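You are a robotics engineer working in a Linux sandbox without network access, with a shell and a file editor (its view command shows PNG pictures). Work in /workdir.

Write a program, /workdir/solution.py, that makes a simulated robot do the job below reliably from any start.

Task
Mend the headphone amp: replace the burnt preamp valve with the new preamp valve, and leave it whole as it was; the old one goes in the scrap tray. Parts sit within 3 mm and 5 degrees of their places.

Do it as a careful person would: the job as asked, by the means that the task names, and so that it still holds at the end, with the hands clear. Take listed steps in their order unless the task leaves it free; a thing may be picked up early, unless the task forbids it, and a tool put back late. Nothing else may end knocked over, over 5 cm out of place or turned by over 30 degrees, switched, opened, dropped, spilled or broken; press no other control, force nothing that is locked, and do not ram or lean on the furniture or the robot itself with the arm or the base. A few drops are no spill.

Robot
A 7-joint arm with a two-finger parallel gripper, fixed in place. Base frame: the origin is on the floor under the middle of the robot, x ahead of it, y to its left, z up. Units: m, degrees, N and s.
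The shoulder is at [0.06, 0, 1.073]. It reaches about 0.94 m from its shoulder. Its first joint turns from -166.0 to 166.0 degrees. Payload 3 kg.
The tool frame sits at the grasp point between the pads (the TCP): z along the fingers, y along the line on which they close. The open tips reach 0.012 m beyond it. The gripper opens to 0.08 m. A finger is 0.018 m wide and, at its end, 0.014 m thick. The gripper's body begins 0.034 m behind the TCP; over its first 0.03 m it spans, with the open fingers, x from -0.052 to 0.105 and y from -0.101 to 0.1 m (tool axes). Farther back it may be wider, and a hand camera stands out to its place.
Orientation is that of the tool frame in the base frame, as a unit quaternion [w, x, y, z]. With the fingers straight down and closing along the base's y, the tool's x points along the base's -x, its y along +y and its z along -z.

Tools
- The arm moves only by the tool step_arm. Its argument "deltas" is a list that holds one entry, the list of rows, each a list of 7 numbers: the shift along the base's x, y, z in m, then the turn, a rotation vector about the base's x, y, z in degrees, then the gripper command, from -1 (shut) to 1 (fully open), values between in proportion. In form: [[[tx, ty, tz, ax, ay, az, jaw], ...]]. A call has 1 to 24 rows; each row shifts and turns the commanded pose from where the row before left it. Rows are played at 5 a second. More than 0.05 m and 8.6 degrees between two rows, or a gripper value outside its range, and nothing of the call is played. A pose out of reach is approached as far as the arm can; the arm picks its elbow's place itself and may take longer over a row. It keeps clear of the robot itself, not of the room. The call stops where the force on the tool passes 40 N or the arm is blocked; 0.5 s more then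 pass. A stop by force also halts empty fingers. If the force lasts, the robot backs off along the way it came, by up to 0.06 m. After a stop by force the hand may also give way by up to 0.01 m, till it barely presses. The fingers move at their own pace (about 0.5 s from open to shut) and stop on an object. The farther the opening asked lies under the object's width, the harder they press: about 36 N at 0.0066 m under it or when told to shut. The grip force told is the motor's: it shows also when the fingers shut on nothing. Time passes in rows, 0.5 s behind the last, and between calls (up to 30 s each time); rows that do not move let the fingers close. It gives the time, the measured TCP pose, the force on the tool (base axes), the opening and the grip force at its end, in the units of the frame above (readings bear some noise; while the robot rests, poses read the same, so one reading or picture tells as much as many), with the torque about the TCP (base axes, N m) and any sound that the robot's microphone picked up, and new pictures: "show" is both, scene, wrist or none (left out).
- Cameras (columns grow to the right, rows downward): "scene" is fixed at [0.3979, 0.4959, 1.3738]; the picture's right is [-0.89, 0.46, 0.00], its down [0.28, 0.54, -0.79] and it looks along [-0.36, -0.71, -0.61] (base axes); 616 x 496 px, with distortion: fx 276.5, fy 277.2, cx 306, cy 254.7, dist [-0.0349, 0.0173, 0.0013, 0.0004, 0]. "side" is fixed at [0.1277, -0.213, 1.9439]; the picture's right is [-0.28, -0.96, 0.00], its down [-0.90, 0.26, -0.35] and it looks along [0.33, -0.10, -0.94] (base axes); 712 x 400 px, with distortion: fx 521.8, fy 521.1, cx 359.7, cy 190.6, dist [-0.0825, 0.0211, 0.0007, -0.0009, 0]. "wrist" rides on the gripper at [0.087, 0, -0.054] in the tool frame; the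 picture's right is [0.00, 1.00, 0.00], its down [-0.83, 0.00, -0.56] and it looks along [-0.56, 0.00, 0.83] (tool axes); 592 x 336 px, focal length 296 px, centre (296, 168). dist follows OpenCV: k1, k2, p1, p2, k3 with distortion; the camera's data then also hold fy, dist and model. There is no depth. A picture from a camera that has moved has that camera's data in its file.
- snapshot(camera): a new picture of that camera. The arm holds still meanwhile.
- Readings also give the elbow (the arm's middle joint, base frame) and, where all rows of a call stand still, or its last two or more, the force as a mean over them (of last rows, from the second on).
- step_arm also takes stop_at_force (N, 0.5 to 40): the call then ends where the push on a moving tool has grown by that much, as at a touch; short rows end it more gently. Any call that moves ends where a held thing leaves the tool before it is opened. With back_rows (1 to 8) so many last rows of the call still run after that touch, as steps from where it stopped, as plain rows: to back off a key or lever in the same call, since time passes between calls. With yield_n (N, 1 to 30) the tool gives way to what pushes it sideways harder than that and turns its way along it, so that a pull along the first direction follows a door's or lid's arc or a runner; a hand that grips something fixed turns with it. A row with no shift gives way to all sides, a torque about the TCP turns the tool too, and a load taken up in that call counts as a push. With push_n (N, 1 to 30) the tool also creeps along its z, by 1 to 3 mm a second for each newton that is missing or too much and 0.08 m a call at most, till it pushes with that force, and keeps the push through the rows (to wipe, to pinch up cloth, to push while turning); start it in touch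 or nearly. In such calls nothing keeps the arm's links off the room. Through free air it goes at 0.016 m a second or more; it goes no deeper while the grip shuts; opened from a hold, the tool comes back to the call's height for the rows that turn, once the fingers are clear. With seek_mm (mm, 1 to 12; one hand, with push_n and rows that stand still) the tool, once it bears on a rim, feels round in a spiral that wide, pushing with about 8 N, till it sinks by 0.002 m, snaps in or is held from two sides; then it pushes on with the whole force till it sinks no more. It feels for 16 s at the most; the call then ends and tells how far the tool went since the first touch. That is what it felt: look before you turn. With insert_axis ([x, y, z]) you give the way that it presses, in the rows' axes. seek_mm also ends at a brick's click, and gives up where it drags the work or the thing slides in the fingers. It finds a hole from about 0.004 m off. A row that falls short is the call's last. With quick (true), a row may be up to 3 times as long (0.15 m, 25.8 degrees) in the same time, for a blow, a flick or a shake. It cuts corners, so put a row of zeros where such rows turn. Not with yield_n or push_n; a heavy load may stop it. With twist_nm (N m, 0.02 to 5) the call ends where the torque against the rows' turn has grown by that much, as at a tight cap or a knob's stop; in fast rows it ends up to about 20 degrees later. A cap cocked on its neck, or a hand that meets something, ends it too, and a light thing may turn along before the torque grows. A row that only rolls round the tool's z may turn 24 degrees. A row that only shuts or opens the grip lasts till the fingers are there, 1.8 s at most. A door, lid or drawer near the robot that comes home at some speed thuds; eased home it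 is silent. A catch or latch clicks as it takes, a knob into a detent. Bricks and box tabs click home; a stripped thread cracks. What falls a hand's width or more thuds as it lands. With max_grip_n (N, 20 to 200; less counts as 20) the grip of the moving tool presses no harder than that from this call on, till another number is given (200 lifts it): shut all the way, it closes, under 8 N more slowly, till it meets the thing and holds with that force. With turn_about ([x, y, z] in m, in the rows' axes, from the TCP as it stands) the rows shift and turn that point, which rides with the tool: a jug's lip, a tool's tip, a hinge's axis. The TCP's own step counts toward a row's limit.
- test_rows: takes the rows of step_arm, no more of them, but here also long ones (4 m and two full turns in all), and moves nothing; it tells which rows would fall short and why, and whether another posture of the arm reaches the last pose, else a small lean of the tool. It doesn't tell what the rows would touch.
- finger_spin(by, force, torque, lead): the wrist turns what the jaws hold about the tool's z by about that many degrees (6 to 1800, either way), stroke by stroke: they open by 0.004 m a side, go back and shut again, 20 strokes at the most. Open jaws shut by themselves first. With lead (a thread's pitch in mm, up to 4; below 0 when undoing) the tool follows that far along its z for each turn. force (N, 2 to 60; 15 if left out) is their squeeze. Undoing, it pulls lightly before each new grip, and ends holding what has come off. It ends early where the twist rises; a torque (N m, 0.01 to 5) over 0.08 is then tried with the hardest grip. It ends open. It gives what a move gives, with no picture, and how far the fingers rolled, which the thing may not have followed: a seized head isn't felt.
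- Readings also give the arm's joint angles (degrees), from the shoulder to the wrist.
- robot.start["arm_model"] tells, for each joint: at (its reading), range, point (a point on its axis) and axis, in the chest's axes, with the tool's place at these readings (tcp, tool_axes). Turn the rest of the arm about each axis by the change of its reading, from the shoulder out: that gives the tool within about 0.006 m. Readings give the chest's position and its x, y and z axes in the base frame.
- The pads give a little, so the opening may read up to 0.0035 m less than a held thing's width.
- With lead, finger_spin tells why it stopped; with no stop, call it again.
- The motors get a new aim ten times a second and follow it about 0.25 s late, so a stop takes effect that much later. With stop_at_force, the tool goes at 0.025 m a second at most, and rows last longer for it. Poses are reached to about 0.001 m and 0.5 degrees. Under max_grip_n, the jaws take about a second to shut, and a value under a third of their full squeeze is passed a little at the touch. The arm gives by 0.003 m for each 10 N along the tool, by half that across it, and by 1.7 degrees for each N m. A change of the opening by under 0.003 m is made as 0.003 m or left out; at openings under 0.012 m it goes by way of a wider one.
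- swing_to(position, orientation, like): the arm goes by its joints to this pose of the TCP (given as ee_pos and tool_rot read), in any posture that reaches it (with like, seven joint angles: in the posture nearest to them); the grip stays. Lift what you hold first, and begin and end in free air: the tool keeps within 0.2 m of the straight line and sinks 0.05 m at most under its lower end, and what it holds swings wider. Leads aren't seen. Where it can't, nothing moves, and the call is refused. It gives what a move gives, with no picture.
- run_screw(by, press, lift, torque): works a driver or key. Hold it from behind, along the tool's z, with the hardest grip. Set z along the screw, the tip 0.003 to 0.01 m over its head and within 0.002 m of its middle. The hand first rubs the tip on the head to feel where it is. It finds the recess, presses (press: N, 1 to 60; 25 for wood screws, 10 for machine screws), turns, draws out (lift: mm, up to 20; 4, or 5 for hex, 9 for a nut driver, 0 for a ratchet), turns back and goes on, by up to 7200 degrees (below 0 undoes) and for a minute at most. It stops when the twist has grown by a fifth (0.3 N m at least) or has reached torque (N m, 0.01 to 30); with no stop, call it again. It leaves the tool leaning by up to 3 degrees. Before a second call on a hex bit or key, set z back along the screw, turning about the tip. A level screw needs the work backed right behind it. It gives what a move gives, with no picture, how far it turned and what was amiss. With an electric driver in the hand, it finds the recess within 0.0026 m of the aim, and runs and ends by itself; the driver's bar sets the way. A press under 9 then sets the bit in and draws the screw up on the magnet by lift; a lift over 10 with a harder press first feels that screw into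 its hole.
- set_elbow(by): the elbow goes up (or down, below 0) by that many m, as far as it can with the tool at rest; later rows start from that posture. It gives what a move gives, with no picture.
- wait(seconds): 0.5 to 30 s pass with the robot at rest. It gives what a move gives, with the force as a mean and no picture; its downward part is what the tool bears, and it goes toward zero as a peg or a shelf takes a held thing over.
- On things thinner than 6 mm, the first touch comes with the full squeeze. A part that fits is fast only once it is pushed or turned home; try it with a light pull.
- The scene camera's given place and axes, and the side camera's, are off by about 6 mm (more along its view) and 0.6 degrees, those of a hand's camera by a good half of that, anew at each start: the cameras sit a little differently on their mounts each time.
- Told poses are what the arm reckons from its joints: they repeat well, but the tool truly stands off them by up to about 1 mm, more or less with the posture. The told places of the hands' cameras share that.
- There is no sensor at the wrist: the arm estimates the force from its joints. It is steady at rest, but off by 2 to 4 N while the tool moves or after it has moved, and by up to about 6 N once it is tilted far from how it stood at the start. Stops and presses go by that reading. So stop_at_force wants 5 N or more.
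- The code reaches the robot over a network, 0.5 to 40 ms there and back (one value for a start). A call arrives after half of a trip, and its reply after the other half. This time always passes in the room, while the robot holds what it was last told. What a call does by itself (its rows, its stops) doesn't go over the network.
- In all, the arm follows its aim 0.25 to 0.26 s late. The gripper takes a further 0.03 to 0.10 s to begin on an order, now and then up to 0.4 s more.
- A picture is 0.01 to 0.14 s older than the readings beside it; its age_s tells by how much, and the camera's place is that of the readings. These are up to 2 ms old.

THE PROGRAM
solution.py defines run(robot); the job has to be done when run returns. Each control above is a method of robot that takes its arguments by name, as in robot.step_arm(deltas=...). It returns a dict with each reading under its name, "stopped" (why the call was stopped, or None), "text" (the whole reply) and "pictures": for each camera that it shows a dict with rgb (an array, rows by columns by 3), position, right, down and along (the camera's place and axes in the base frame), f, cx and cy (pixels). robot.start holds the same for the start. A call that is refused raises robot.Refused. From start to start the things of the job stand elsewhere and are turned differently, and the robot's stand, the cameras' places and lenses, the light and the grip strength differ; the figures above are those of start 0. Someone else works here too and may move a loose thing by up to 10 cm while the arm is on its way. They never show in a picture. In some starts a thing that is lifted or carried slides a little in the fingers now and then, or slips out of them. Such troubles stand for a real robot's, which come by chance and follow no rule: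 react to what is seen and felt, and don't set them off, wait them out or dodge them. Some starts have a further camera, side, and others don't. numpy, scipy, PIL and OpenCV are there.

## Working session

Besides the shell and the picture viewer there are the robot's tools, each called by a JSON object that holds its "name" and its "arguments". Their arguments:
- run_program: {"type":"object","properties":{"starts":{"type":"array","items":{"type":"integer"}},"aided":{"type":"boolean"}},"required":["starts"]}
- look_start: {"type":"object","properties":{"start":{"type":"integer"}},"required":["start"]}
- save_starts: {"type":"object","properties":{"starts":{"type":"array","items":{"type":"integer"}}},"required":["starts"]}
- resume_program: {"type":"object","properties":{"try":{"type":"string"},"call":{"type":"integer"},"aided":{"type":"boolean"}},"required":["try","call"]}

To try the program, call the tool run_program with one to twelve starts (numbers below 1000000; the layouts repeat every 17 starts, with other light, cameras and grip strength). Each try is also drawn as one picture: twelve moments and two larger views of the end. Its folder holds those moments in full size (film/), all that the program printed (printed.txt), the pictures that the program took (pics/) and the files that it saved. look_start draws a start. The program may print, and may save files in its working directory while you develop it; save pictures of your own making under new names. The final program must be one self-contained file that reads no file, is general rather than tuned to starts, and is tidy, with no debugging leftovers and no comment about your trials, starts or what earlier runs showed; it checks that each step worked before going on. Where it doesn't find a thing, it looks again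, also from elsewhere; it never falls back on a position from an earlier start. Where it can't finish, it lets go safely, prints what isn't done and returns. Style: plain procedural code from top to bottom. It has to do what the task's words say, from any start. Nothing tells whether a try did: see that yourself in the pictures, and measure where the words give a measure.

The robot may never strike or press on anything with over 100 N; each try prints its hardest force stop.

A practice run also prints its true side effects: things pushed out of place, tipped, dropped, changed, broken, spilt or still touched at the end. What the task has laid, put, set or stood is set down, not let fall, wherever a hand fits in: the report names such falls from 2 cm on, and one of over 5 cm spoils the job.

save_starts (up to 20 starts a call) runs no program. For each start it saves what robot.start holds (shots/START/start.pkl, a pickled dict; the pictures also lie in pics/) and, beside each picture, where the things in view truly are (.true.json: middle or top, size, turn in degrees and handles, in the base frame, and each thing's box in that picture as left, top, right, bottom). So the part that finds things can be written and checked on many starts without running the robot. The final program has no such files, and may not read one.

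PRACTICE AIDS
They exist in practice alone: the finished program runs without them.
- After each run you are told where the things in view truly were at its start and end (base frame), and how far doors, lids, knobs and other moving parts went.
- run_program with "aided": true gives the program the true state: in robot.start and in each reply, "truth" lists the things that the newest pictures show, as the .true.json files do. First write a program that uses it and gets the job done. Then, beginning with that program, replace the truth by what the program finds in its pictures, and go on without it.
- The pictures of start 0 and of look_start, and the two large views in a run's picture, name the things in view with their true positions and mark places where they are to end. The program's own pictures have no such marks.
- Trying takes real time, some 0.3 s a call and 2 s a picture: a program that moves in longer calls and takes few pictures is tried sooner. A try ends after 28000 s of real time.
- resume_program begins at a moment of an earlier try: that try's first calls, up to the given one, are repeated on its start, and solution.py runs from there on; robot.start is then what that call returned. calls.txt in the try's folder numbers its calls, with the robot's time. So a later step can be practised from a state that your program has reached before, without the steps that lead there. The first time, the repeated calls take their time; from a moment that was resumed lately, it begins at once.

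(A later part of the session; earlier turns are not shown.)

```bash
cd /workdir && cat src/a_models.py src/b_vision.py
```

```text
"""Mend the headphone amp: swap the burnt preamp valve for the new one.

The new valve is first stood up in the holder on its board, so that it can be taken from
above. Then guard and shield are set aside, the burnt valve is laid in the scrap tray, and
new valve, shield and guard go onto the amp. Everything is found with the hand camera, by
matching simple solid models of the parts to colours and edges.
"""
import functools
import itertools
import operator

import cv2
import numpy as np
from scipy.spatial import ConvexHull
from scipy.spatial.transform import Rotation

TABLE = 0.74  # height of the bench top
UP = np.array([0.0, 0.0, 1.0])

S = {}       # the robot, its last reading, the camera's mount, the map of the bench
PLACE = {}   # thing -> (frame, pose in it); a frame is "room", "tool" or another thing


class Trouble(Exception):
    """A step did not go as planned; the job is taken up again from a fresh look."""


# ---------------------------------------------------------------- poses (4 x 4, metres)

inv = np.linalg.inv
first = operator.itemgetter(0)


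def unit(v):
    return np.asarray(v, float) / np.linalg.norm(v, axis=-1, keepdims=True)


def pose(shift=(0, 0, 0), turn=(0, 0, 0)):
    """A pose from a position and a rotation vector in degrees."""
    T = np.eye(4)
    T[:3, :3] = cv2.Rodrigues(np.radians(np.array(turn, float)))[0]
    T[:3, 3] = shift
    return T


def yawed(degrees):
    return pose(turn=(0, 0, degrees))


def raised(T, height):
    return pose((0, 0, height)) @ T


def carry(T, points):
    return np.asarray(points) @ T[:3, :3].T + T[:3, 3]


def turn_between(A, B):
    return Rotation.from_matrix(B[:3, :3] @ A[:3, :3].T).as_rotvec(degrees=True)


def heading(v):
    return np.degrees(np.arctan2(v[1], v[0]))


def lean(T):
    """The angle between a pose's z axis and the vertical."""
    return np.degrees(np.arccos(np.clip(T[2, 2], -1, 1)))


def where(name, tool=None):
    """The pose of a thing in the room."""
    if name == "room":
        return np.eye(4)
    if name == "tool":
        return S["tool"] if tool is None else tool
    frame, T = PLACE[name]
    return where(frame, tool) @ T


def middle(name):
    return carry(where(name), MIDDLE[name])


def riding_on(name):
    """A thing and all that sits on it."""
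    return [name] + [n for n, (frame, _) in PLACE.items() if frame == name]


def held():
    return next(iter(riding_on("tool")[1:]), None)


# ---------------------------------------------------------------- the parts (millimetres)

MOUNT = pose((0.0866, 0, -0.0536), (0, -34.21, 0)) @ yawed(90)  # the hand camera, as told


def block(x, y, z, rounding=0):
    corners = np.array(list(itertools.product(
        *[(min(side) + rounding, max(side) - rounding) for side in (x, y, z)])), float)
    if not rounding:
        return corners
    ball = unit([v for v in itertools.product(range(3), repeat=3) if max(v) == 2])
    return np.vstack([c + rounding * ball * np.sign(c - corners.mean(0)) for c in corners])


def lathe(profile, x=0, y=0, sides=24):
    """A round body about an upright axis, from (height, radius) pairs."""
    a = np.arange(sides) * 2 * np.pi / sides
    return np.vstack([np.c_[x + r * np.cos(a), y + r * np.sin(a), np.full(sides, z)]
                      for z, r in profile])


def drum(bottom, top, radius, x=0, y=0):
    return lathe([(bottom, radius), (top, radius)], x, y)


def bar(y, z):
    return lathe([(-84.5, 1.7), (84.5, 1.7)], y, z, 12)[:, [2, 0, 1]]


def solid(paint, points):
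    """The convex hull of the points, with its planes and edges, in metres."""
    points = points / 1000
    hull = ConvexHull(points)
    normals = hull.equations[:, :3]
    edges = np.array([[*np.delete(face, k), i, j]
                      for i, face in enumerate(hull.simplices)
                      for k, j in enumerate(hull.neighbors[i])
                      if j > i and normals[i] @ normals[j] < 0.9999])
    centre = points.mean(0)
    return dict(paint=paint, ends=points[edges[:, :2]], sides=normals[edges[:, 2:]],
                planes=np.unique(hull.equations.round(7), axis=0), points=points,
                centre=centre, radius=np.linalg.norm(points - centre, axis=1).max())


def valve(body, cap):
    return [("black", lathe([(0, 2.2), (2.5, 3.9), (8, 3.9)])), ("black", drum(8, 18.1, 10.6)),
            (body, drum(18.1, 40.7, 10.2)), (cap, lathe([(40.7, 10.2), (48.5, 10.2), (55.5, 7.5)]))]


def shapes():
    """Each thing stands on z = 0. The amp's origin is under its preamp socket, y to its back."""
    amp = [("brass", block((-99.6, 99.6), (-38.8, 91), (4.5, 49.9), 2)),
           ("blue", drum(50, 85.3, 11.6, 0, 68)),
           ("knob", drum(-50.8, -38.8, 11.4, 68.2, 26.6)[:, [0, 2, 1]]),
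           ("china", drum(50, 59, 12.2)), ("bore", drum(58, 59.05, 4.2))]
    guard = [("black", bar(0, 88.1)), ("handle", block((-21.6, 21.6), (-5.8, 5.8), (90, 111), 2))]
    board = [("ply", block((-41, 41), (-41, 41), (0, 6))),
             ("table", drum(6, 18, 14.1)), ("hole", drum(17, 18.05, 4.2))]
    tray = [("red", block((-52, 52), (-47, 47), (0, 4)))]
    for s in (-1, 1):
        amp += [("walnut", block((s * 99.6, s * 107.3), (-39.2, 91.5), (3.7, 51.1))),
                ("black", block((s * 36.3, s * 87.8), (46.4, 85.7), (45, 92), 6.2)),
                ("chrome", block((s * 80.7, s * 89.8), (-31.7, 31.7), (50, 57))),
                ("china", drum(50, 58.6, 12.2, s * 52)), ("black", drum(58.6, 68.8, 13, s * 52)),
                ("glass", drum(68.8, 108, 13.1, s * 52)),
                ("chrome", lathe([(108, 13.1), (113.8, 13.1), (122.5, 9.6)], s * 52)),
                ("chrome", drum(122.5, 127, 1.5, s * 52))]
        guard += [("black", block((s * 84.5, s * 87.7), (-27.9, 27.9), (0, 91.9)))]
        guard += [("black", bar(s * 25, 21.9 + 22.1 * k)) for k in range(4)]
        board += [("table", block((s * 41, s * 45), (-45, 45), (0, 9))),
                  ("table", block((-41, 41), (s * 41, s * 45), (0, 9)))]
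        tray += [("red", block((s * 51, s * 54.5), (-46, 46), (3, 24.2))),
                 ("red", block((-51, 51), (s * 46, s * 49.5), (3, 24.2)))]
    shield = [("mirror", drum(0, 65.9, 15.6)), ("lid", drum(65.9, 66, 15.6)),
              ("bore", drum(65, 66.05, 7.1))]
    pad = block((-11, 11), (-2, 17), (-12, 13))
    finger = [("finger", pad),
              ("finger", np.vstack([pad[pad[:, 2] < 0], block((-13, 13), (0, 30), (-40, -30))]))]
    tip = block((-9.5, 9.5), (0, 14), (-12, 12))
    jaw = [("finger", tip),
           ("finger", np.vstack([tip[tip[:, 2] < 0], block((-11, 11), (0, 30), (-40, -30))]))]
    hand = [("hand", block((-36, 36), (-106, 106), (-100, -33))),
            ("hand", block((-55, -32), (-17, 17), (-80, -43))), ("hand", drum(-260, -100, 58)),
            ("hand", carry(pose(1000 * MOUNT[:3, 3], (0, -34, 0)), block(*[(-16, 16)] * 3)))]
    return dict(amp=amp, guard=guard, shield=shield, board=board, tray=tray,
                finger=finger, jaw=jaw, hand=hand,
                new=valve("glass", "chrome"), old=valve("soot", "white"))


MODEL = {name: [solid(*part) for part in parts] for name, parts in shapes().items()}
POINTS = {name: np.vstack([s["points"] for s in model]) for name, model in MODEL.items()}
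MIDDLE = {name: (p.min(0) + p.max(0)) / 2 for name, p in POINTS.items()}
TITLE = dict(amp="amp", guard="valve guard", shield="valve shield", board="valve board",
             tray="scrap tray", new="new valve", old="burnt valve")

# Height of each part's foot over the bench when it is home on the amp, or in the board's holder.
SEAT = dict(guard=0.05, shield=0.05, old=0.051, new=0.051)
HOLDER = pose((0, 0, 0.010))
HOMES = {name: [("amp", pose((0, 0, SEAT[name])))] + [("board", HOLDER)] * (name == "new") for name in SEAT}

FIXTURES = ("amp", "tray", "board")
ROUND = ("shield", "old", "new")


def resting(name, tilt=(0, 0, 0), level=TABLE):
    """The pose of a thing that is tilted so and rests on a level top, its middle over the origin."""
    T = pose(turn=tilt)
    x, y, _ = carry(T, MIDDLE[name])
    return pose((-x, -y, level - min(carry(T, POINTS[name])[:, 2].min(), 0))) @ T


# How each thing may be found, and after how many degrees of turning it looks the same again.
STANCES = dict(amp=[(resting("amp"), 360)], tray=[(resting("tray"), 180)], board=[(resting("board"), 90)],
               guard=[(resting("guard"), 180), (resting("guard", (90, 0, 0)), 360)],
               shield=[(resting("shield"), 10), (resting("shield", (0, 90, 0)), 360)],
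               **{name: [(resting(name, (0, 90, 0), TABLE + level), 360) for level in (0.003, 0.05)]
                  for name in ("old", "new")})

# Colours relative to the bench, as logarithms of (brightness, red/green, green/blue): mean, spread.
COLOUR = dict(
    table=((0, 0, 0), (0.4, 0.055, 0.11)), brass=((0, -0.17, -0.14), (0.45, 0.05, 0.09)),
    black=((-0.9, -0.2, -0.32), (0.38, 0.07, 0.1)), blue=((-0.57, -0.36, -0.8), (0.45, 0.11, 0.22)),
    walnut=((-0.55, 0.05, -0.07), (0.3, 0.07, 0.12)), knob=((-0.7, -0.08, -0.19), (0.3, 0.08, 0.12)),
    handle=((-0.4, 0.06, -0.06), (0.35, 0.09, 0.12)), glass=((-0.35, -0.21, -0.3), (0.28, 0.06, 0.1)),
    chrome=((-0.35, -0.17, -0.27), (0.5, 0.09, 0.14)), lid=((0.1, -0.21, -0.29), (0.45, 0.06, 0.09)),
    hole=((-0.9, 0.02, -0.03), (0.45, 0.15, 0.18)), bore=((-0.8, -0.17, -0.22), (0.45, 0.1, 0.15)),
    ply=((0.25, -0.13, -0.13), (0.25, 0.04, 0.06)), red=((-0.5, 0.7, -0.3), (0.45, 0.25, 0.1)),
    china=((0.2, -0.19, -0.25), (0.35, 0.05, 0.08)), white=((0.35, -0.19, -0.25), (0.35, 0.07, 0.1)),
    soot=((-0.9, -0.03, -0.03), (0.4, 0.1, 0.15)))
TO_TONES = np.array([[1 / 3, 1 / 3, 1 / 3], [1, -1, 0], [0, 1, -1]])
LOG_RGB = {paint: inv(TO_TONES) @ mean for paint, (mean, _) in COLOUR.items()}


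# ---------------------------------------------------------------- pictures and models

# How far a fit may move a thing along, and turn it about, the axes of its frame (mm, degrees).
ON_BENCH = (30, 30, 0.03, 0.003, 0.003, 20)
FREE = (15, 15, 5, 10, 10, 20)
IN_FINGERS = (0.2, 0.02, 0.6, 0.01, 0.4, 0.01)
MOUNT_SLACK = (2, 2, 3, 0.2, 0.2, 0.2)


def camera(view):
    return view["tool"] @ S["mount"]


def project(view, cam, points):
    q = carry(inv(cam), points)
    return q[..., :2] / np.maximum(q[..., 2:], 1e-3) * view["f"] + view["centre"]


def rays(view, pixels):
    along = np.c_[(pixels - view["centre"]) / view["f"], np.ones(len(pixels))]
    return unit(along) @ camera(view)[:3, :3].T


def sample(image, pixels):
    """Values of an image at an array of pixel positions; 0 outside of it."""
    grid = pixels.reshape(len(pixels), -1, 2).astype(np.float32)
    return cv2.remap(image, grid, None, cv2.INTER_LINEAR).reshape(pixels.shape[:-1] + image.shape[2:])


def scene(view, names):
    """Models and poses of these things, and of the fingers, when the picture was taken."""
    fingers = [view["tool"] @ yawed(a) @ pose((0, view["gap"] / 2, 0)) for a in (0, 180)]
    return ([(MODEL[n], where(n, view["tool"])) for n in names]
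            + [(MODEL["finger"], T) for T in fingers])


def cast(bodies, eye, directions):
    """Distance to, and paint of, what each ray meets first."""
    depth = np.full(len(directions), np.inf)
    paint = np.full(len(directions), "table", dtype="U8")
    for model, T in bodies:
        origin, d = carry(inv(T), eye), directions @ T[:3, :3]
        for s in model:
            m = s["centre"] - origin
            near = np.flatnonzero(m @ m - (d @ m) ** 2 < s["radius"] ** 2)
            if len(near):
                slope = d[near] @ s["planes"][:, :3].T + 1e-12
                t = -(s["planes"] @ [*origin, 1]) / slope
                enter = np.where(slope < 0, t, 0).max(1)
                hit = (enter < np.where(slope > 0, t, np.inf).min(1)) & (enter < depth[near])
                depth[near[hit]], paint[near[hit]] = enter[hit], s["paint"]
    return depth, paint


def outline(view, name):
    """Points on the visible borders between the paints of a thing and of what sits on it.

    Gives the points in the room, the borders' normals in the picture and the paints either side.
    """
    cam = camera(view)
    eye = cam[:3, 3]
    points, tangents = [], []
    for model, T in scene(view, riding_on(name))[:-2]:
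        for s in model:
            facing = np.einsum("ekj,ej->ek", s["sides"], carry(inv(T), eye) - s["ends"][:, 0]) > 0
            sharp = (s["sides"][:, 0] * s["sides"][:, 1]).sum(1) < 0.5
            ends = carry(T, s["ends"][(facing[:, 0] != facing[:, 1]) | (facing.all(1) & sharp)])
            length = np.linalg.norm(np.diff(project(view, cam, ends), axis=1)[:, 0], axis=1).clip(0, 900)
            marks = np.arange(1, length.sum(), 1 if s["radius"] < 0.008 else 2.5)
            i = np.searchsorted(length.cumsum(), marks)
            back = (length.cumsum()[i] - marks) / length[i]
            points.append(ends[i, 1] - back[:, None] * (ends[i, 1] - ends[i, 0]))
            tangents.append(unit(ends[i, 1] - ends[i, 0]))
    points, tangents = np.vstack(points), np.vstack(tangents)
    pixels = project(view, cam, points)
    inside = ((pixels > 4) & (pixels < np.array(view["rgb"].shape[1::-1]) - 5)).all(1)
    points, tangents, pixels = points[inside], tangents[inside], pixels[inside]
    normals = unit(project(view, cam, points + 1e-4 * tangents) - pixels)[:, ::-1] * [1, -1]
    depth, paint = cast(scene(view, PLACE), eye,
                        rays(view, np.vstack([pixels - normals, pixels + normals, pixels])))
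    depth, paint = depth.reshape(3, -1), paint.reshape(3, -1)
    seen = ((depth[2] > np.linalg.norm(points - eye, axis=1) - 0.0015)
            & (paint != "finger").all(0) & (paint[0] != paint[1]))
    return points[seen], normals[seen], paint[:2, seen]


def find_edges(view, pixels, normals, paints, reach):
    """For each outline point, the offset along its normal to the matching edge, and its weight."""
    offsets = np.arange(-reach - 1.5, reach + 1.6, 0.5)
    across = offsets[:, None, None] * normals[:, None, None]
    along = np.array([[-1], [0], [1]]) * (normals[:, ::-1] * [1, -1])[:, None, None]
    profile = sample(view["rgb"], pixels[:, None, None] + across + along).mean(2)
    change = (profile[:, 4:] - profile[:, :-4]) / (profile.mean(1, keepdims=True) + 8)
    offsets = offsets[3:-3]
    before, after = [np.array([LOG_RGB.get(p, np.full(3, np.nan)) for p in side]) for side in paints]
    known = np.linalg.norm(after - before, axis=1) > 0.7
    strength = np.linalg.norm(change, axis=2)
    strength[known] = np.einsum("nsc,nc->ns", change[known], unit((after - before)[known]))
    left, centre, right = strength[:, :-2], strength[:, 1:-1], strength[:, 2:]
    peaks = ((centre >= left) & (centre > right)) * np.sqrt(centre.clip(0, 0.8))
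    rows = np.arange(len(pixels))
    expected = np.zeros(len(pixels))
    if reach > 4:  # the shift of the whole outline on which most points agree
        shifts = np.array([s for s in itertools.product(range(-reach, reach + 1), repeat=2)
                           if np.hypot(*s) <= reach])
        votes = cv2.GaussianBlur(peaks, (9, 1), 2)[rows, np.rint(2 * (shifts @ normals.T + reach)).astype(int)]
        expected = normals @ shifts[votes.sum(1).argmax()]
    best = (peaks * np.exp(-0.7 * ((offsets - expected[:, None]) / min(reach, 4)) ** 2)).argmax(1)
    a, b, c = left[rows, best], centre[rows, best], right[rows, best]
    between = 0.25 * np.clip((a - c) / np.minimum(a - 2 * b + c, -1e-6), -1, 1)
    return offsets[best] + between, (peaks[rows, best] > 0) * np.clip((b - 0.05) / 0.2, 0, 1)


def fit(name, views, slack, reaches, calibrate=False):
    """Move a thing (and the camera's mount) till its outline lies on the pictures' edges.

    Returns the share of the outline that is borne out.
    """
    frame, start = PLACE[name]
    pivot, mount = pose(carry(start, MIDDLE[name])), S["mount"]
    slack = np.array(slack + (MOUNT_SLACK if calibrate else ()), float)
    if name in ROUND and lean(start) < 30:
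        slack[5] = 0.01

    def placed(x):
        return pivot @ pose(x[:3] / 1000, x[3:6]) @ inv(pivot) @ start

    def mounted(x):
        return mount @ pose(x[6:9] / 1000, x[9:]) if calibrate else mount

    def misses(x):
        return np.concatenate([
            ((project(view, view["tool"] @ mounted(x), carry(where(frame, view["tool"]) @ placed(x), own))
              - target) * normals).sum(1) for view, own, target, normals, _ in matches])

    x = np.zeros(len(slack))
    for reach in reaches:
        matches = []
        for view in views:
            points, normals, paints = outline(view, name)
            if len(points) > 10:
                pixels = project(view, camera(view), points)
                offsets, weights = find_edges(view, pixels, normals, paints, reach)
                matches.append((view, carry(inv(where(name, view["tool"])), points),
                                pixels + offsets[:, None] * normals, normals, weights))
        if not matches:
            return 0.0
        weights = np.concatenate([m[-1] for m in matches])
        for scale in (reach, reach / 2, reach / 3):
            miss = misses(x)
            J = np.column_stack([(misses(x + 0.01 * e) - miss) / 0.01 for e in np.eye(len(x))])
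            weighted = J.T * (weights / (1 + (miss / scale) ** 2))
            x = x - np.linalg.solve(weighted @ J + np.diag(slack ** -2.0), weighted @ miss + x / slack ** 2)
        PLACE[name], S["mount"] = (frame, placed(x)), mounted(x)
    return float(np.mean(weights * (np.abs(misses(x)) < 1.2)))


# ---------------------------------------------------------------- searching by colour

def tones(rgb):
    return (np.log(cv2.GaussianBlur(rgb, (0, 0), 0.8) + 8) @ TO_TONES.T).astype(np.float32)


def learn_bench_colour(views):
    """The bench is the commonest wooden colour in the pictures."""
    pixels = np.vstack([view["tones"][::4, ::4].reshape(-1, 3) for view in views])
    colour = np.array([4.6, 0.33, 0.46])
    for _ in range(12):
        weights = np.exp(-0.5 * (((pixels - colour) / (0.35, 0.05, 0.08)) ** 2).sum(1))
        colour = weights @ pixels / weights.sum()
    S["bench colour"] = colour


def likeness(colours, paint):
    """How much each colour looks like this paint (0 to 1)."""
    mean, spread = COLOUR[paint]
    return np.exp(-0.35 * (((colours - S["bench colour"] - mean) / spread) ** 2).sum(-1))


def colour_match(name, views):
    """How well a thing's paints agree with the pictures where it is thought to be (0 to 1)."""
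    found = {}
    for view in views:
        pixels = project(view, camera(view), carry(where(name, view["tool"]), POINTS[name]))
        low, high = np.clip([pixels.min(0), pixels.max(0)], 1, np.array(view["rgb"].shape[1::-1]) - 2)
        pixels = np.stack(np.meshgrid(*np.linspace(low, high, 50).T), -1).reshape(-1, 2)
        eye, directions = camera(view)[:3, 3], rays(view, pixels)
        depth, paints = cast(scene(view, PLACE), eye, directions)
        own = np.isfinite(depth) & (cast(scene(view, [name])[:1], eye, directions)[0] <= depth)
        for paint in set(paints[own]) & set(COLOUR):
            colours = sample(view["tones"], pixels[own & (paints == paint)])
            found.setdefault(paint, []).extend(likeness(colours, paint))
    shares = [np.mean(like) + 0.02 for like in found.values() if len(like) > 20]
    return float(np.exp(np.mean(np.log(shares)))) if shares else 0.0


def backdrop(view, names):
    """Per pixel: how well the bench, and how well these things explain it; whether the hand hides it."""
    height, width = view["rgb"].shape[:2]
    grid = np.stack(np.meshgrid(np.arange(1, width, 3), np.arange(1, height, 3)), -1)
    depth, paints = cast(scene(view, names), camera(view)[:3, 3], rays(view, grid.reshape(-1, 2)))
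    depth, paints = [a.reshape(grid.shape[:2]).repeat(3, 0).repeat(3, 1) for a in (depth, paints)]
    depth, paints = [np.pad(a, (0, 2), "edge")[:height, :width] for a in (depth, paints)]
    bench = likeness(view["tones"], "table")
    things = np.isfinite(depth).astype(float)
    for paint in set(paints[np.isfinite(depth)]) & set(COLOUR) - {"table"}:
        things[paints == paint] = likeness(view["tones"][paints == paint], paint)
    in_view = cv2.erode((depth > 0.12).astype(np.float32), np.ones((9, 9)))
    return bench, things, in_view


def plan_grid(centre, radius, step):
    axis = np.arange(-radius, radius, step)
    return np.stack(np.meshgrid(centre[0] + axis, centre[1] + axis, indexing="ij"), -1)


def on_plane(view, image, grid, height):
    """A picture as it falls on a level plane."""
    points = np.dstack([grid, np.full(grid.shape[:2], height)])
    return sample(image.astype(np.float32), project(view, camera(view), points))


def spread_out(points, count):
    """Some of the points, as far from each other as can be."""
    chosen, distance = [], np.linalg.norm(points - points.mean(0), axis=1)
    for _ in range(count):
        chosen.append(points[distance.argmax()])
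        distance = np.minimum(distance, np.linalg.norm(points - chosen[-1], axis=1))
    return np.array(chosen)


def stencil(name, stance):
    """Points where each paint of a thing shows from above, and points on and around the whole."""
    bodies = [(MODEL[n], stance @ inv(where(name)) @ where(n)) for n in riding_on(name)]
    corners = carry(stance, POINTS[name])
    spots = np.linspace(corners.min(0) - 0.011, corners.max(0) + 0.011, 80)
    spots = np.stack(np.meshgrid(spots[:, 0], spots[:, 1], corners[:, 2].min()), -1).reshape(-1, 3)
    eye = corners.mean(0) + 5 * UP
    directions = unit(spots - eye)
    depth, paints = cast(bodies, eye, directions)
    hit = np.isfinite(depth)
    spots[hit] = eye + directions[hit] * depth[hit, None]
    areas = {paint: paints == paint for paint in sorted(set(paints[hit]) - {"mirror", "table"})}
    areas.update(whole=paints != "table", around=~hit)
    cores = {key: cv2.erode(area.reshape(80, 80).astype(np.uint8), np.ones((3, 3))).ravel() > 0
             for key, area in areas.items()}
    return {key: spread_out(spots[core], 24 if key in COLOUR else 60)
            for key, core in cores.items() if core.sum() > 12}


def search(name, views, centre, radius, count):
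    """The poses near the centre at which the thing's colours match best, in any of its stances."""
    extent = np.ptp(POINTS[name], axis=0).max()
    step = 0.004 if extent > 0.1 or radius > 0.3 else 0.0025
    pad = int(extent / step) + 8
    grid = plan_grid(centre, radius + pad * step, step)
    size = len(grid) - 2 * pad
    backdrops = [backdrop(view, [n for n in PLACE if n not in riding_on(name)]) for view in views]

    @functools.cache
    def picture(key, k):
        bench, things, in_view = backdrops[k]
        if key in COLOUR:
            like = likeness(views[k]["tones"], key) * (1 - 0.8 * things)
        else:
            like = np.maximum(bench, things) if key == "around" else (1 - np.maximum(bench, things)) ** 2
        return np.dstack([like * in_view, in_view])

    @functools.cache
    def layer(key, height):
        seen = np.array([on_plane(view, picture(key, k), grid, height) for k, view in enumerate(views)])
        return seen.max(0) if key == "around" else seen.sum(0) / np.maximum(seen.sum(0)[..., 1:], 1)

    peaks, weights = [], dict(whole=1, around=1 if name in FIXTURES else 2.5)
    for stance, symmetry in STANCES[name]:
        spots = stencil(name, stance)
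        for yaw in range(0, symmetry, 10):
            score = 0
            for key, points in spots.items():
                cells = np.rint(carry(yawed(yaw), points)[:, :2] / step).astype(int) + pad
                mean = sum(layer(key, round(z / 0.006) * 0.006)[i:i + size, j:j + size]
                           for (i, j), z in zip(cells, points[:, 2])) / len(points)
                like = (mean[..., 0] + 0.02) / (0.6 * mean[..., 1] + 0.4)
                score += np.log(like) * weights.get(key, 1 / (len(spots) - 2))
            tops = np.argwhere(score == cv2.dilate(score, np.ones((9, 9))))
            for i, j in tops[np.argsort(-score[tuple(tops.T)])[:count]]:
                peaks.append((score[i, j], pose((*grid[i + pad, j + pad], 0)) @ yawed(yaw) @ stance))
    found = []
    for _, T in sorted(peaks, key=first, reverse=True):
        if len(found) < count and all(np.linalg.norm((T - F)[:3, 3]) > 0.015
                                      or np.linalg.norm(turn_between(T, F)) > 25 for F in found):
            found.append(T)
    return found


def agreement(name, views, slack, reaches=(9, 6, 4, 2, 2), calibrate=False):
    """Fit a thing to the pictures and tell how well edges and colours then agree (0 to 1)."""
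    return fit(name, views, slack, reaches, calibrate) * colour_match(name, views) ** 0.5


def trial(name, views, T):
    """The agreement that a thing reaches when fitted from this pose, and the pose that it comes to."""
    PLACE[name] = ("room", T)
    return agreement(name, views, ON_BENCH if name in FIXTURES else FREE), where(name)


def recognise(name, views, centre, radius, count=5):
    """Trials of the poses near the centre that may explain the pictures, the best first."""
    trials = [trial(name, views, T) for T in search(name, views, centre, radius, count)]
    best = max(trials, key=first)[1]
    pivot = pose(carry(best, MIDDLE[name]))
    trials += [trial(name, views, pivot @ yawed(turn) @ inv(pivot) @ best) for turn in (90, 180, 270)]
    return sorted(trials, key=first, reverse=True)
```

```bash
cd /workdir && cat src/c_arm.py src/d_look.py
```

```text
# ---------------------------------------------------------------- the arm

CRUISE = 1.05  # height at which the hand crosses the bench


def note(reply):
    w, *xyz = reply["tool_rot"]
    S["tool"] = pose(reply["ee_pos"], Rotation.from_quat([*xyz, w]).as_rotvec(degrees=True))
    S["gap"] = reply["finger_gap"]
    return reply


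def forward(joints):
    """The tool's pose at these joint angles, with each joint's axis and place."""
    arm, T = S["arm"], pose(S["chest"])
    axes, points = [], []
    for axis, point, angle in zip(arm["axis"], arm["point"], joints - arm["at"]):
        axes.append(T[:3, :3] @ axis)
        points.append(carry(T, point))
        link = pose(turn=axis * angle)
        link[:3, 3] = point - link[:3, :3] @ point
        T = T @ link
    tool = pose(arm["tcp"])
    tool[:3, :3] = arm["tool_axes"].T
    return T @ tool, np.array(axes), np.array(points)


def posture(T):
    """The elbow-up joint angles for a pose of the tool, and their least distance from a stop."""
    limits = S["arm"]["range"]
    joints = np.array([heading(T[:3, 3] - S["shoulder"]), 20, 0, 115, 0, 45, 0])
    twist = Rotation.from_matrix(forward(joints)[0][:3, :3].T @ T[:3, :3]).as_quat()
    joints[6] = 2 * heading(twist[[3, 2]])
    for _ in range(40):
        now, axes, points = forward(joints)
        error = np.r_[(T - now)[:3, 3], 0.3 * np.radians(turn_between(now, T))]
        J = np.vstack([np.cross(axes, now[:3, 3] - points).T, 0.3 * axes.T])
        J[:, 2] = 0
        change = J.T @ np.linalg.solve(J @ J.T + 1e-4 * np.eye(6), error)
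        joints += np.degrees(change / max(1, np.abs(change).max() / 0.4))
        if np.linalg.norm(error) < 0.001:
            joints[6] = (joints[6] - limits[6].mean() + 180) % 360 - 180 + limits[6].mean()
            return joints, np.minimum(joints - limits[:, 0], limits[:, 1] - joints).min()
    return joints, 0


def play(rows, **options):
    """Play rows of the arm; tells why they were stopped, if they were."""
    for i in range(0, len(rows), 24):
        reply = note(S["robot"].step_arm(deltas=[rows[i:i + 24]], **options))
        if reply["stopped"]:
            return reply["stopped"]
    return None


def still(count):
    return [[0, 0, 0, 0, 0, 0, S["jaw"]]] * count


def glide(*path, step=0.04, **options):
    """Move the tool in straight lines through these poses."""
    rows = []
    for A, B in zip((S["tool"],) + path, path):
        shift, turn = (B - A)[:3, 3], turn_between(A, B)
        count = int(max(np.linalg.norm(shift) / step, np.linalg.norm(turn) / 7)) + 1
        rows += [[*map(float, np.r_[shift, turn] / count), S["jaw"]]] * count
    return play(rows, **options)


def set_jaws(opening):
    S["jaw"] = float(np.clip(opening / 0.04 - 1, -1, 1))
    play(still(3), max_grip_n=30)


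def at_cruise(T):
    return raised(T, max(0, CRUISE - T[2, 3]))


def travel(goal):
    """Rise, swing over into the elbow-up posture for the goal, and come down."""
    there = at_cruise(goal)
    stopped = glide(at_cruise(S["tool"])) if S["tool"][2, 3] < CRUISE - 0.005 else None
    if not stopped:
        *xyz, w = Rotation.from_matrix(there[:3, :3]).as_quat().tolist()
        try:
            stopped = note(S["robot"].swing_to(position=there[:3, 3].tolist(), orientation=[w, *xyz],
                                               like=posture(there)[0].tolist()))["stopped"]
        except S["robot"].Refused:
            log('REFUSED', sys.exc_info()[1])
            stopped = glide(there)
    stopped = stopped or glide(goal)
    check_hold()
    if stopped:
        raise Trouble(f"the arm was {stopped}")
    if np.linalg.norm((goal - S["tool"])[:3, 3]) > 0.01 or np.linalg.norm(turn_between(S["tool"], goal)) > 4:
        raise Trouble("the arm fell short")


def check_hold():
    """If what was held has left the fingers, note where that happened."""
    name = held()
    if name and S["gap"] < S["width"] - 0.006:
        PLACE[name] = ("room", where(name))
        S["unsure"].add(name)
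        raise Trouble(f"the {TITLE[name]} slipped out of the fingers")


# ---------------------------------------------------------------- room to move

def wire(model):
    """Points along the edges of a model."""
    return np.vstack([np.linspace(a, b, int(np.linalg.norm(b - a) / s["radius"] * 10) + 2)
                      for s in model for a, b in s["ends"]])


WIRE = {name: wire(MODEL[name]) for name in ("hand", "jaw")}


def distance_to(bodies, points, limit):
    """The least distance from points to bodies (below 0 inside one), up to a limit."""
    for name, T in bodies:
        own = carry(inv(T), points)
        own = own[((own > POINTS[name].min(0) - limit) & (own < POINTS[name].max(0) + limit)).all(1)]
        for s in MODEL[name] if len(own) else ():
            near = own[np.linalg.norm(own - s["centre"], axis=1) < s["radius"] + limit]
            if len(near):
                limit = min(limit, (near @ s["planes"][:, :3].T + s["planes"][:, 3]).max(1).min())
    return limit


def chart(views):
    """Add to the plan of the bench where it has been seen, and where seen bare."""
    for view in views:
        bench, _, in_view = backdrop(view, riding_on("tool")[1:])
        seen = on_plane(view, np.dstack([bench * in_view, in_view]), S["plan"], TABLE)
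        S["chart"] = np.maximum(S["chart"], seen)
    bare, seen = np.moveaxis(cv2.blur(S["chart"], (3, 3)), 2, 0)
    S["bare"] = bare > 0.4
    S["blocked"] = cv2.morphologyEx(((seen > 0.5) & ~S["bare"]).astype(np.uint8),
                                    cv2.MORPH_OPEN, np.ones((27, 27)))


def overhang(points):
    """The share of these points that lie low over something large that is not the bare bench."""
    cells = np.rint((points[:, :2] - S["plan"][0, 0]) / 0.005).astype(int).clip(0, len(S["plan"]) - 1)
    off_amp = np.linalg.norm(points[:, :2] - middle("amp")[:2], axis=1) > 0.2
    return np.mean(S["blocked"][tuple(cells.T)] * (points[:, 2] < CRUISE - 0.03) * off_amp)


def awkwardness(tool, opening, apart_from=None, wanted=0.0015):
    """A cost for a pose of the hand; infinite if it would touch something or is out of reach."""
    parts = [("hand", tool)] + [("jaw", tool @ yawed(a) @ pose((0, opening / 2, 0))) for a in (0, 180)]
    points = np.vstack([carry(T, WIRE[name]) for name, T in parts])
    room = min(points[:, 2].min() - TABLE, 0.04)
    others = [(n, where(n)) for n in PLACE if n not in (apart_from, held())]
    if room > wanted:
        room = distance_to(others, points, room)
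    if room > wanted:
        room = distance_to(parts, np.vstack([carry(T, POINTS[n]) for n, T in others]), room)
    if room <= wanted:
        return np.inf
    margin = min(posture(T)[1] for T in (tool, at_cruise(tool)))
    return 0.008 / room + 30 / margin + 30 * overhang(points) if margin > 10 else np.inf


# ---------------------------------------------------------------- looking

# The agreement with close pictures from which on a thing counts as found.
CONVINCING = dict(amp=0.4, tray=0.4, board=0.5, guard=0.35, shield=0.2, new=0.35, old=0.3)


def photograph():
    picture = note(S["robot"].step_arm(deltas=[still(2)], show="wrist"))["pictures"]["wrist"]
    axes = np.column_stack([picture[key] for key in ("right", "down", "along")])
    tool, rgb = S["tool"].copy(), picture["rgb"].astype(np.float32)
    tool[:3, :3] = Rotation.from_matrix(axes @ MOUNT[:3, :3].T).as_matrix()
    return dict(rgb=rgb, tones=tones(rgb), tool=tool, gap=S["gap"], f=picture["f"],
                centre=np.array([picture["cx"], picture["cy"]]) - 0.5)


def aimed(target, distance, bearing, dip):
    """The pose of the tool whose camera looks at the target along this bearing and dip."""
    cam = pose(target) @ yawed(bearing) @ pose(turn=(0, 90 + dip, 0)) @ pose((0, 0, -distance))
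    return cam @ yawed(90) @ inv(MOUNT)


def pictures_from(stations):
    if not held():
        S["jaw"] = 1.0
    views = []
    for tool in stations:
        travel(tool)
        views.append(photograph())
    return views


def survey(shift=0):
    """Pictures of the whole bench from high up."""
    bearings = sorted(np.arange(-54, 55, 36) + shift, reverse=bool(S["tool"][1, 3] > 0))
    spots = [carry(yawed(b), (0.58 + shift / 300, 0, TABLE)) + S["shoulder"] * (1, 1, 0) for b in bearings]
    S["survey"] = pictures_from([aimed(spot, 0.52, b, 75) for spot, b in zip(spots, bearings)])
    if "bench colour" not in S:
        learn_bench_colour(S["survey"])
    chart(S["survey"])


def close_views(target, count, distance):
    """Pictures of a place from bearings far apart; with no distance given, from cruising height."""
    stations = []
    for bearing in range(0, 360, 20):
        highest = (CRUISE + 0.055 - target[2]) / np.sin(np.radians(60))
        for far in np.linspace(distance, highest, 4) if distance and not held() else [highest]:
            tool = aimed(target, far, bearing, 60)
            cost = awkwardness(tool, 0.08, wanted=0.03)
            if cost < 2.5:
                stations.append((cost + 5 * far, bearing, tool))
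                break
    if len(stations) < count:
        raise Trouble("there is no safe place to look from")

    def demerit(choice):
        apart = np.radians([a[1] - b[1] for a, b in itertools.combinations(choice, 2)])
        return sum(map(first, choice)) + np.sum(1 / (0.05 + np.sin(apart / 2) ** 2) + 2 * np.cos(apart) ** 2)

    chosen = [tool for _, _, tool in min(itertools.combinations(stations, count), key=demerit)]
    wrist = posture(S["tool"])[0][6]
    views = pictures_from(sorted(chosen, key=lambda tool: posture(tool)[0][6], reverse=bool(wrist > -45)))
    chart(views)
    return views


def calibrate(views):
    """Find how the camera sits on the hand, from pictures of the amp from afar and from near."""
    if agreement("amp", views, ON_BENCH, (9, 7, 5, 3, 2, 2), True) > CONVINCING["amp"]:
        views = views + close_views(middle("amp"), 4, 0.23)
        if agreement("amp", views, ON_BENCH, (5, 3, 2, 2, 2), True) > CONVINCING["amp"]:
            return True
    S["mount"] = MOUNT
    return False


def examine(name, trusted):
    """Look where a thing is thought to be, and round about; tells whether it was found.

    The hand only goes low for a look at a place where the thing has been seen.
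    """
    uncalibrated = S["mount"] is MOUNT
    for _ in range(3):
        aim = middle(name)
        views = close_views(aim, 2 if name in FIXTURES and not uncalibrated else 3,
                            0.24 if trusted and name not in FIXTURES else None)
        trials = [trial(name, views, where(name))]
        if trials[0][0] < CONVINCING[name] + 0.12:
            trials += [trial(name, views, where(frame) @ home) for frame, home in HOMES.get(name, ())]
            trials += recognise(name, views, aim, 0.16)
        score, T = max(trials, key=first)
        PLACE[name] = ("room", T)
        centred = np.linalg.norm(middle(name) - aim) < 0.05
        if centred and uncalibrated:
            return calibrate(views)
        if score < CONVINCING[name] * (1 if centred else 0.4):
            return False
        if centred and (trusted or name in FIXTURES):
            return True
        trusted = score > CONVINCING[name]
    return False


def guesses(name):
    """Where to look for a thing, and whether that is a place of the job: near first, then everywhere."""
    known = bool(PLACE[name][1][:3, 3].any())
    if known:
        yield where(name), True
    elif name == "new":
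        yield recognise(name, S["survey"], middle("board"), 0.16)[0][1], True
    tried = []
    for shift in (None, 12, -12)[known:]:
        if shift is not None:
            survey(shift)
        found = recognise(name, S["survey"], S["shoulder"] + (0.45, 0, 0), 0.8, 8)
        for score, T in found:
            if score > found[0][0] / 2 and all(np.linalg.norm((T - F)[:3, 3]) > 0.08 for F in tried):
                tried.append(T)
                yield T, False


def sits(name, home):
    """Whether a part is at this pose, but for turns that leave it looking the same."""
    off = inv(home) @ where(name)
    twist = np.degrees(abs(off[1, 0])) if name == "guard" else 0
    return np.linalg.norm(carry(off, MIDDLE[name]) - MIDDLE[name]) < 0.002 and max(lean(off), twist) < 3.5


def locate(name):
    """Find a thing afresh, and note what it sits on or in."""
    before, across = PLACE[name], where(name)[:3, 0]
    for T, trusted in guesses(name):
        PLACE[name] = ("room", T)
        if examine(name, trusted):
            break
    else:
        PLACE[name] = before
        raise Trouble(f"the {TITLE[name]} is not to be found")
    S["unsure"].remove(name)
    if name == "guard" and where(name)[:3, 0] @ across < 0:
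        PLACE[name] = ("room", where(name) @ yawed(180))
    for frame, home in HOMES.get(name, ()):
        if sits(name, where(frame) @ home):
            PLACE[name] = (frame, home)
    if name == "old" and (np.abs(carry(inv(where("tray")), middle(name))) < (0.048, 0.043, 0.035)).all():
        PLACE[name] = ("tray", inv(where("tray")) @ where(name))


def still_there(name, view):
    """Check a thing against a last picture before the hand goes down, and refine its place."""
    before = PLACE[name]
    score = agreement(name, [view], ON_BENCH, (6, 4, 2, 2))
    if score < 0.7 * CONVINCING[name] or np.linalg.norm((PLACE[name][1] - before[1])[:3, 3]) > 0.005:
        PLACE[name] = before
        S["unsure"] |= {name, before[0]} - {"room"}
        raise Trouble(f"the {TITLE[name]} is not where it was")


def check_in_fingers(name, view):
    """Find how the held thing sits in the fingers: as it was gripped, or slid down or swung round."""
    gripped = PLACE[name][1]
    down = -view["tool"][2, :3]
    trials = []
    for drop, swing in itertools.product((0, 0.005, 0.01, 0.015), (0, -4, 4, -8, 8, -14, 14)):
        PLACE[name] = ("tool", pose(down * (drop, 0, drop), (0, swing, 0)) @ gripped)
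        score = agreement(name, [view], IN_FINGERS)
        trials.append((score - 0.05 * bool(swing) - 0.03 * bool(drop), PLACE[name]))
        if score > CONVINCING[name] + 0.22:
            break
    PLACE[name] = max(trials, key=first)[1]
```

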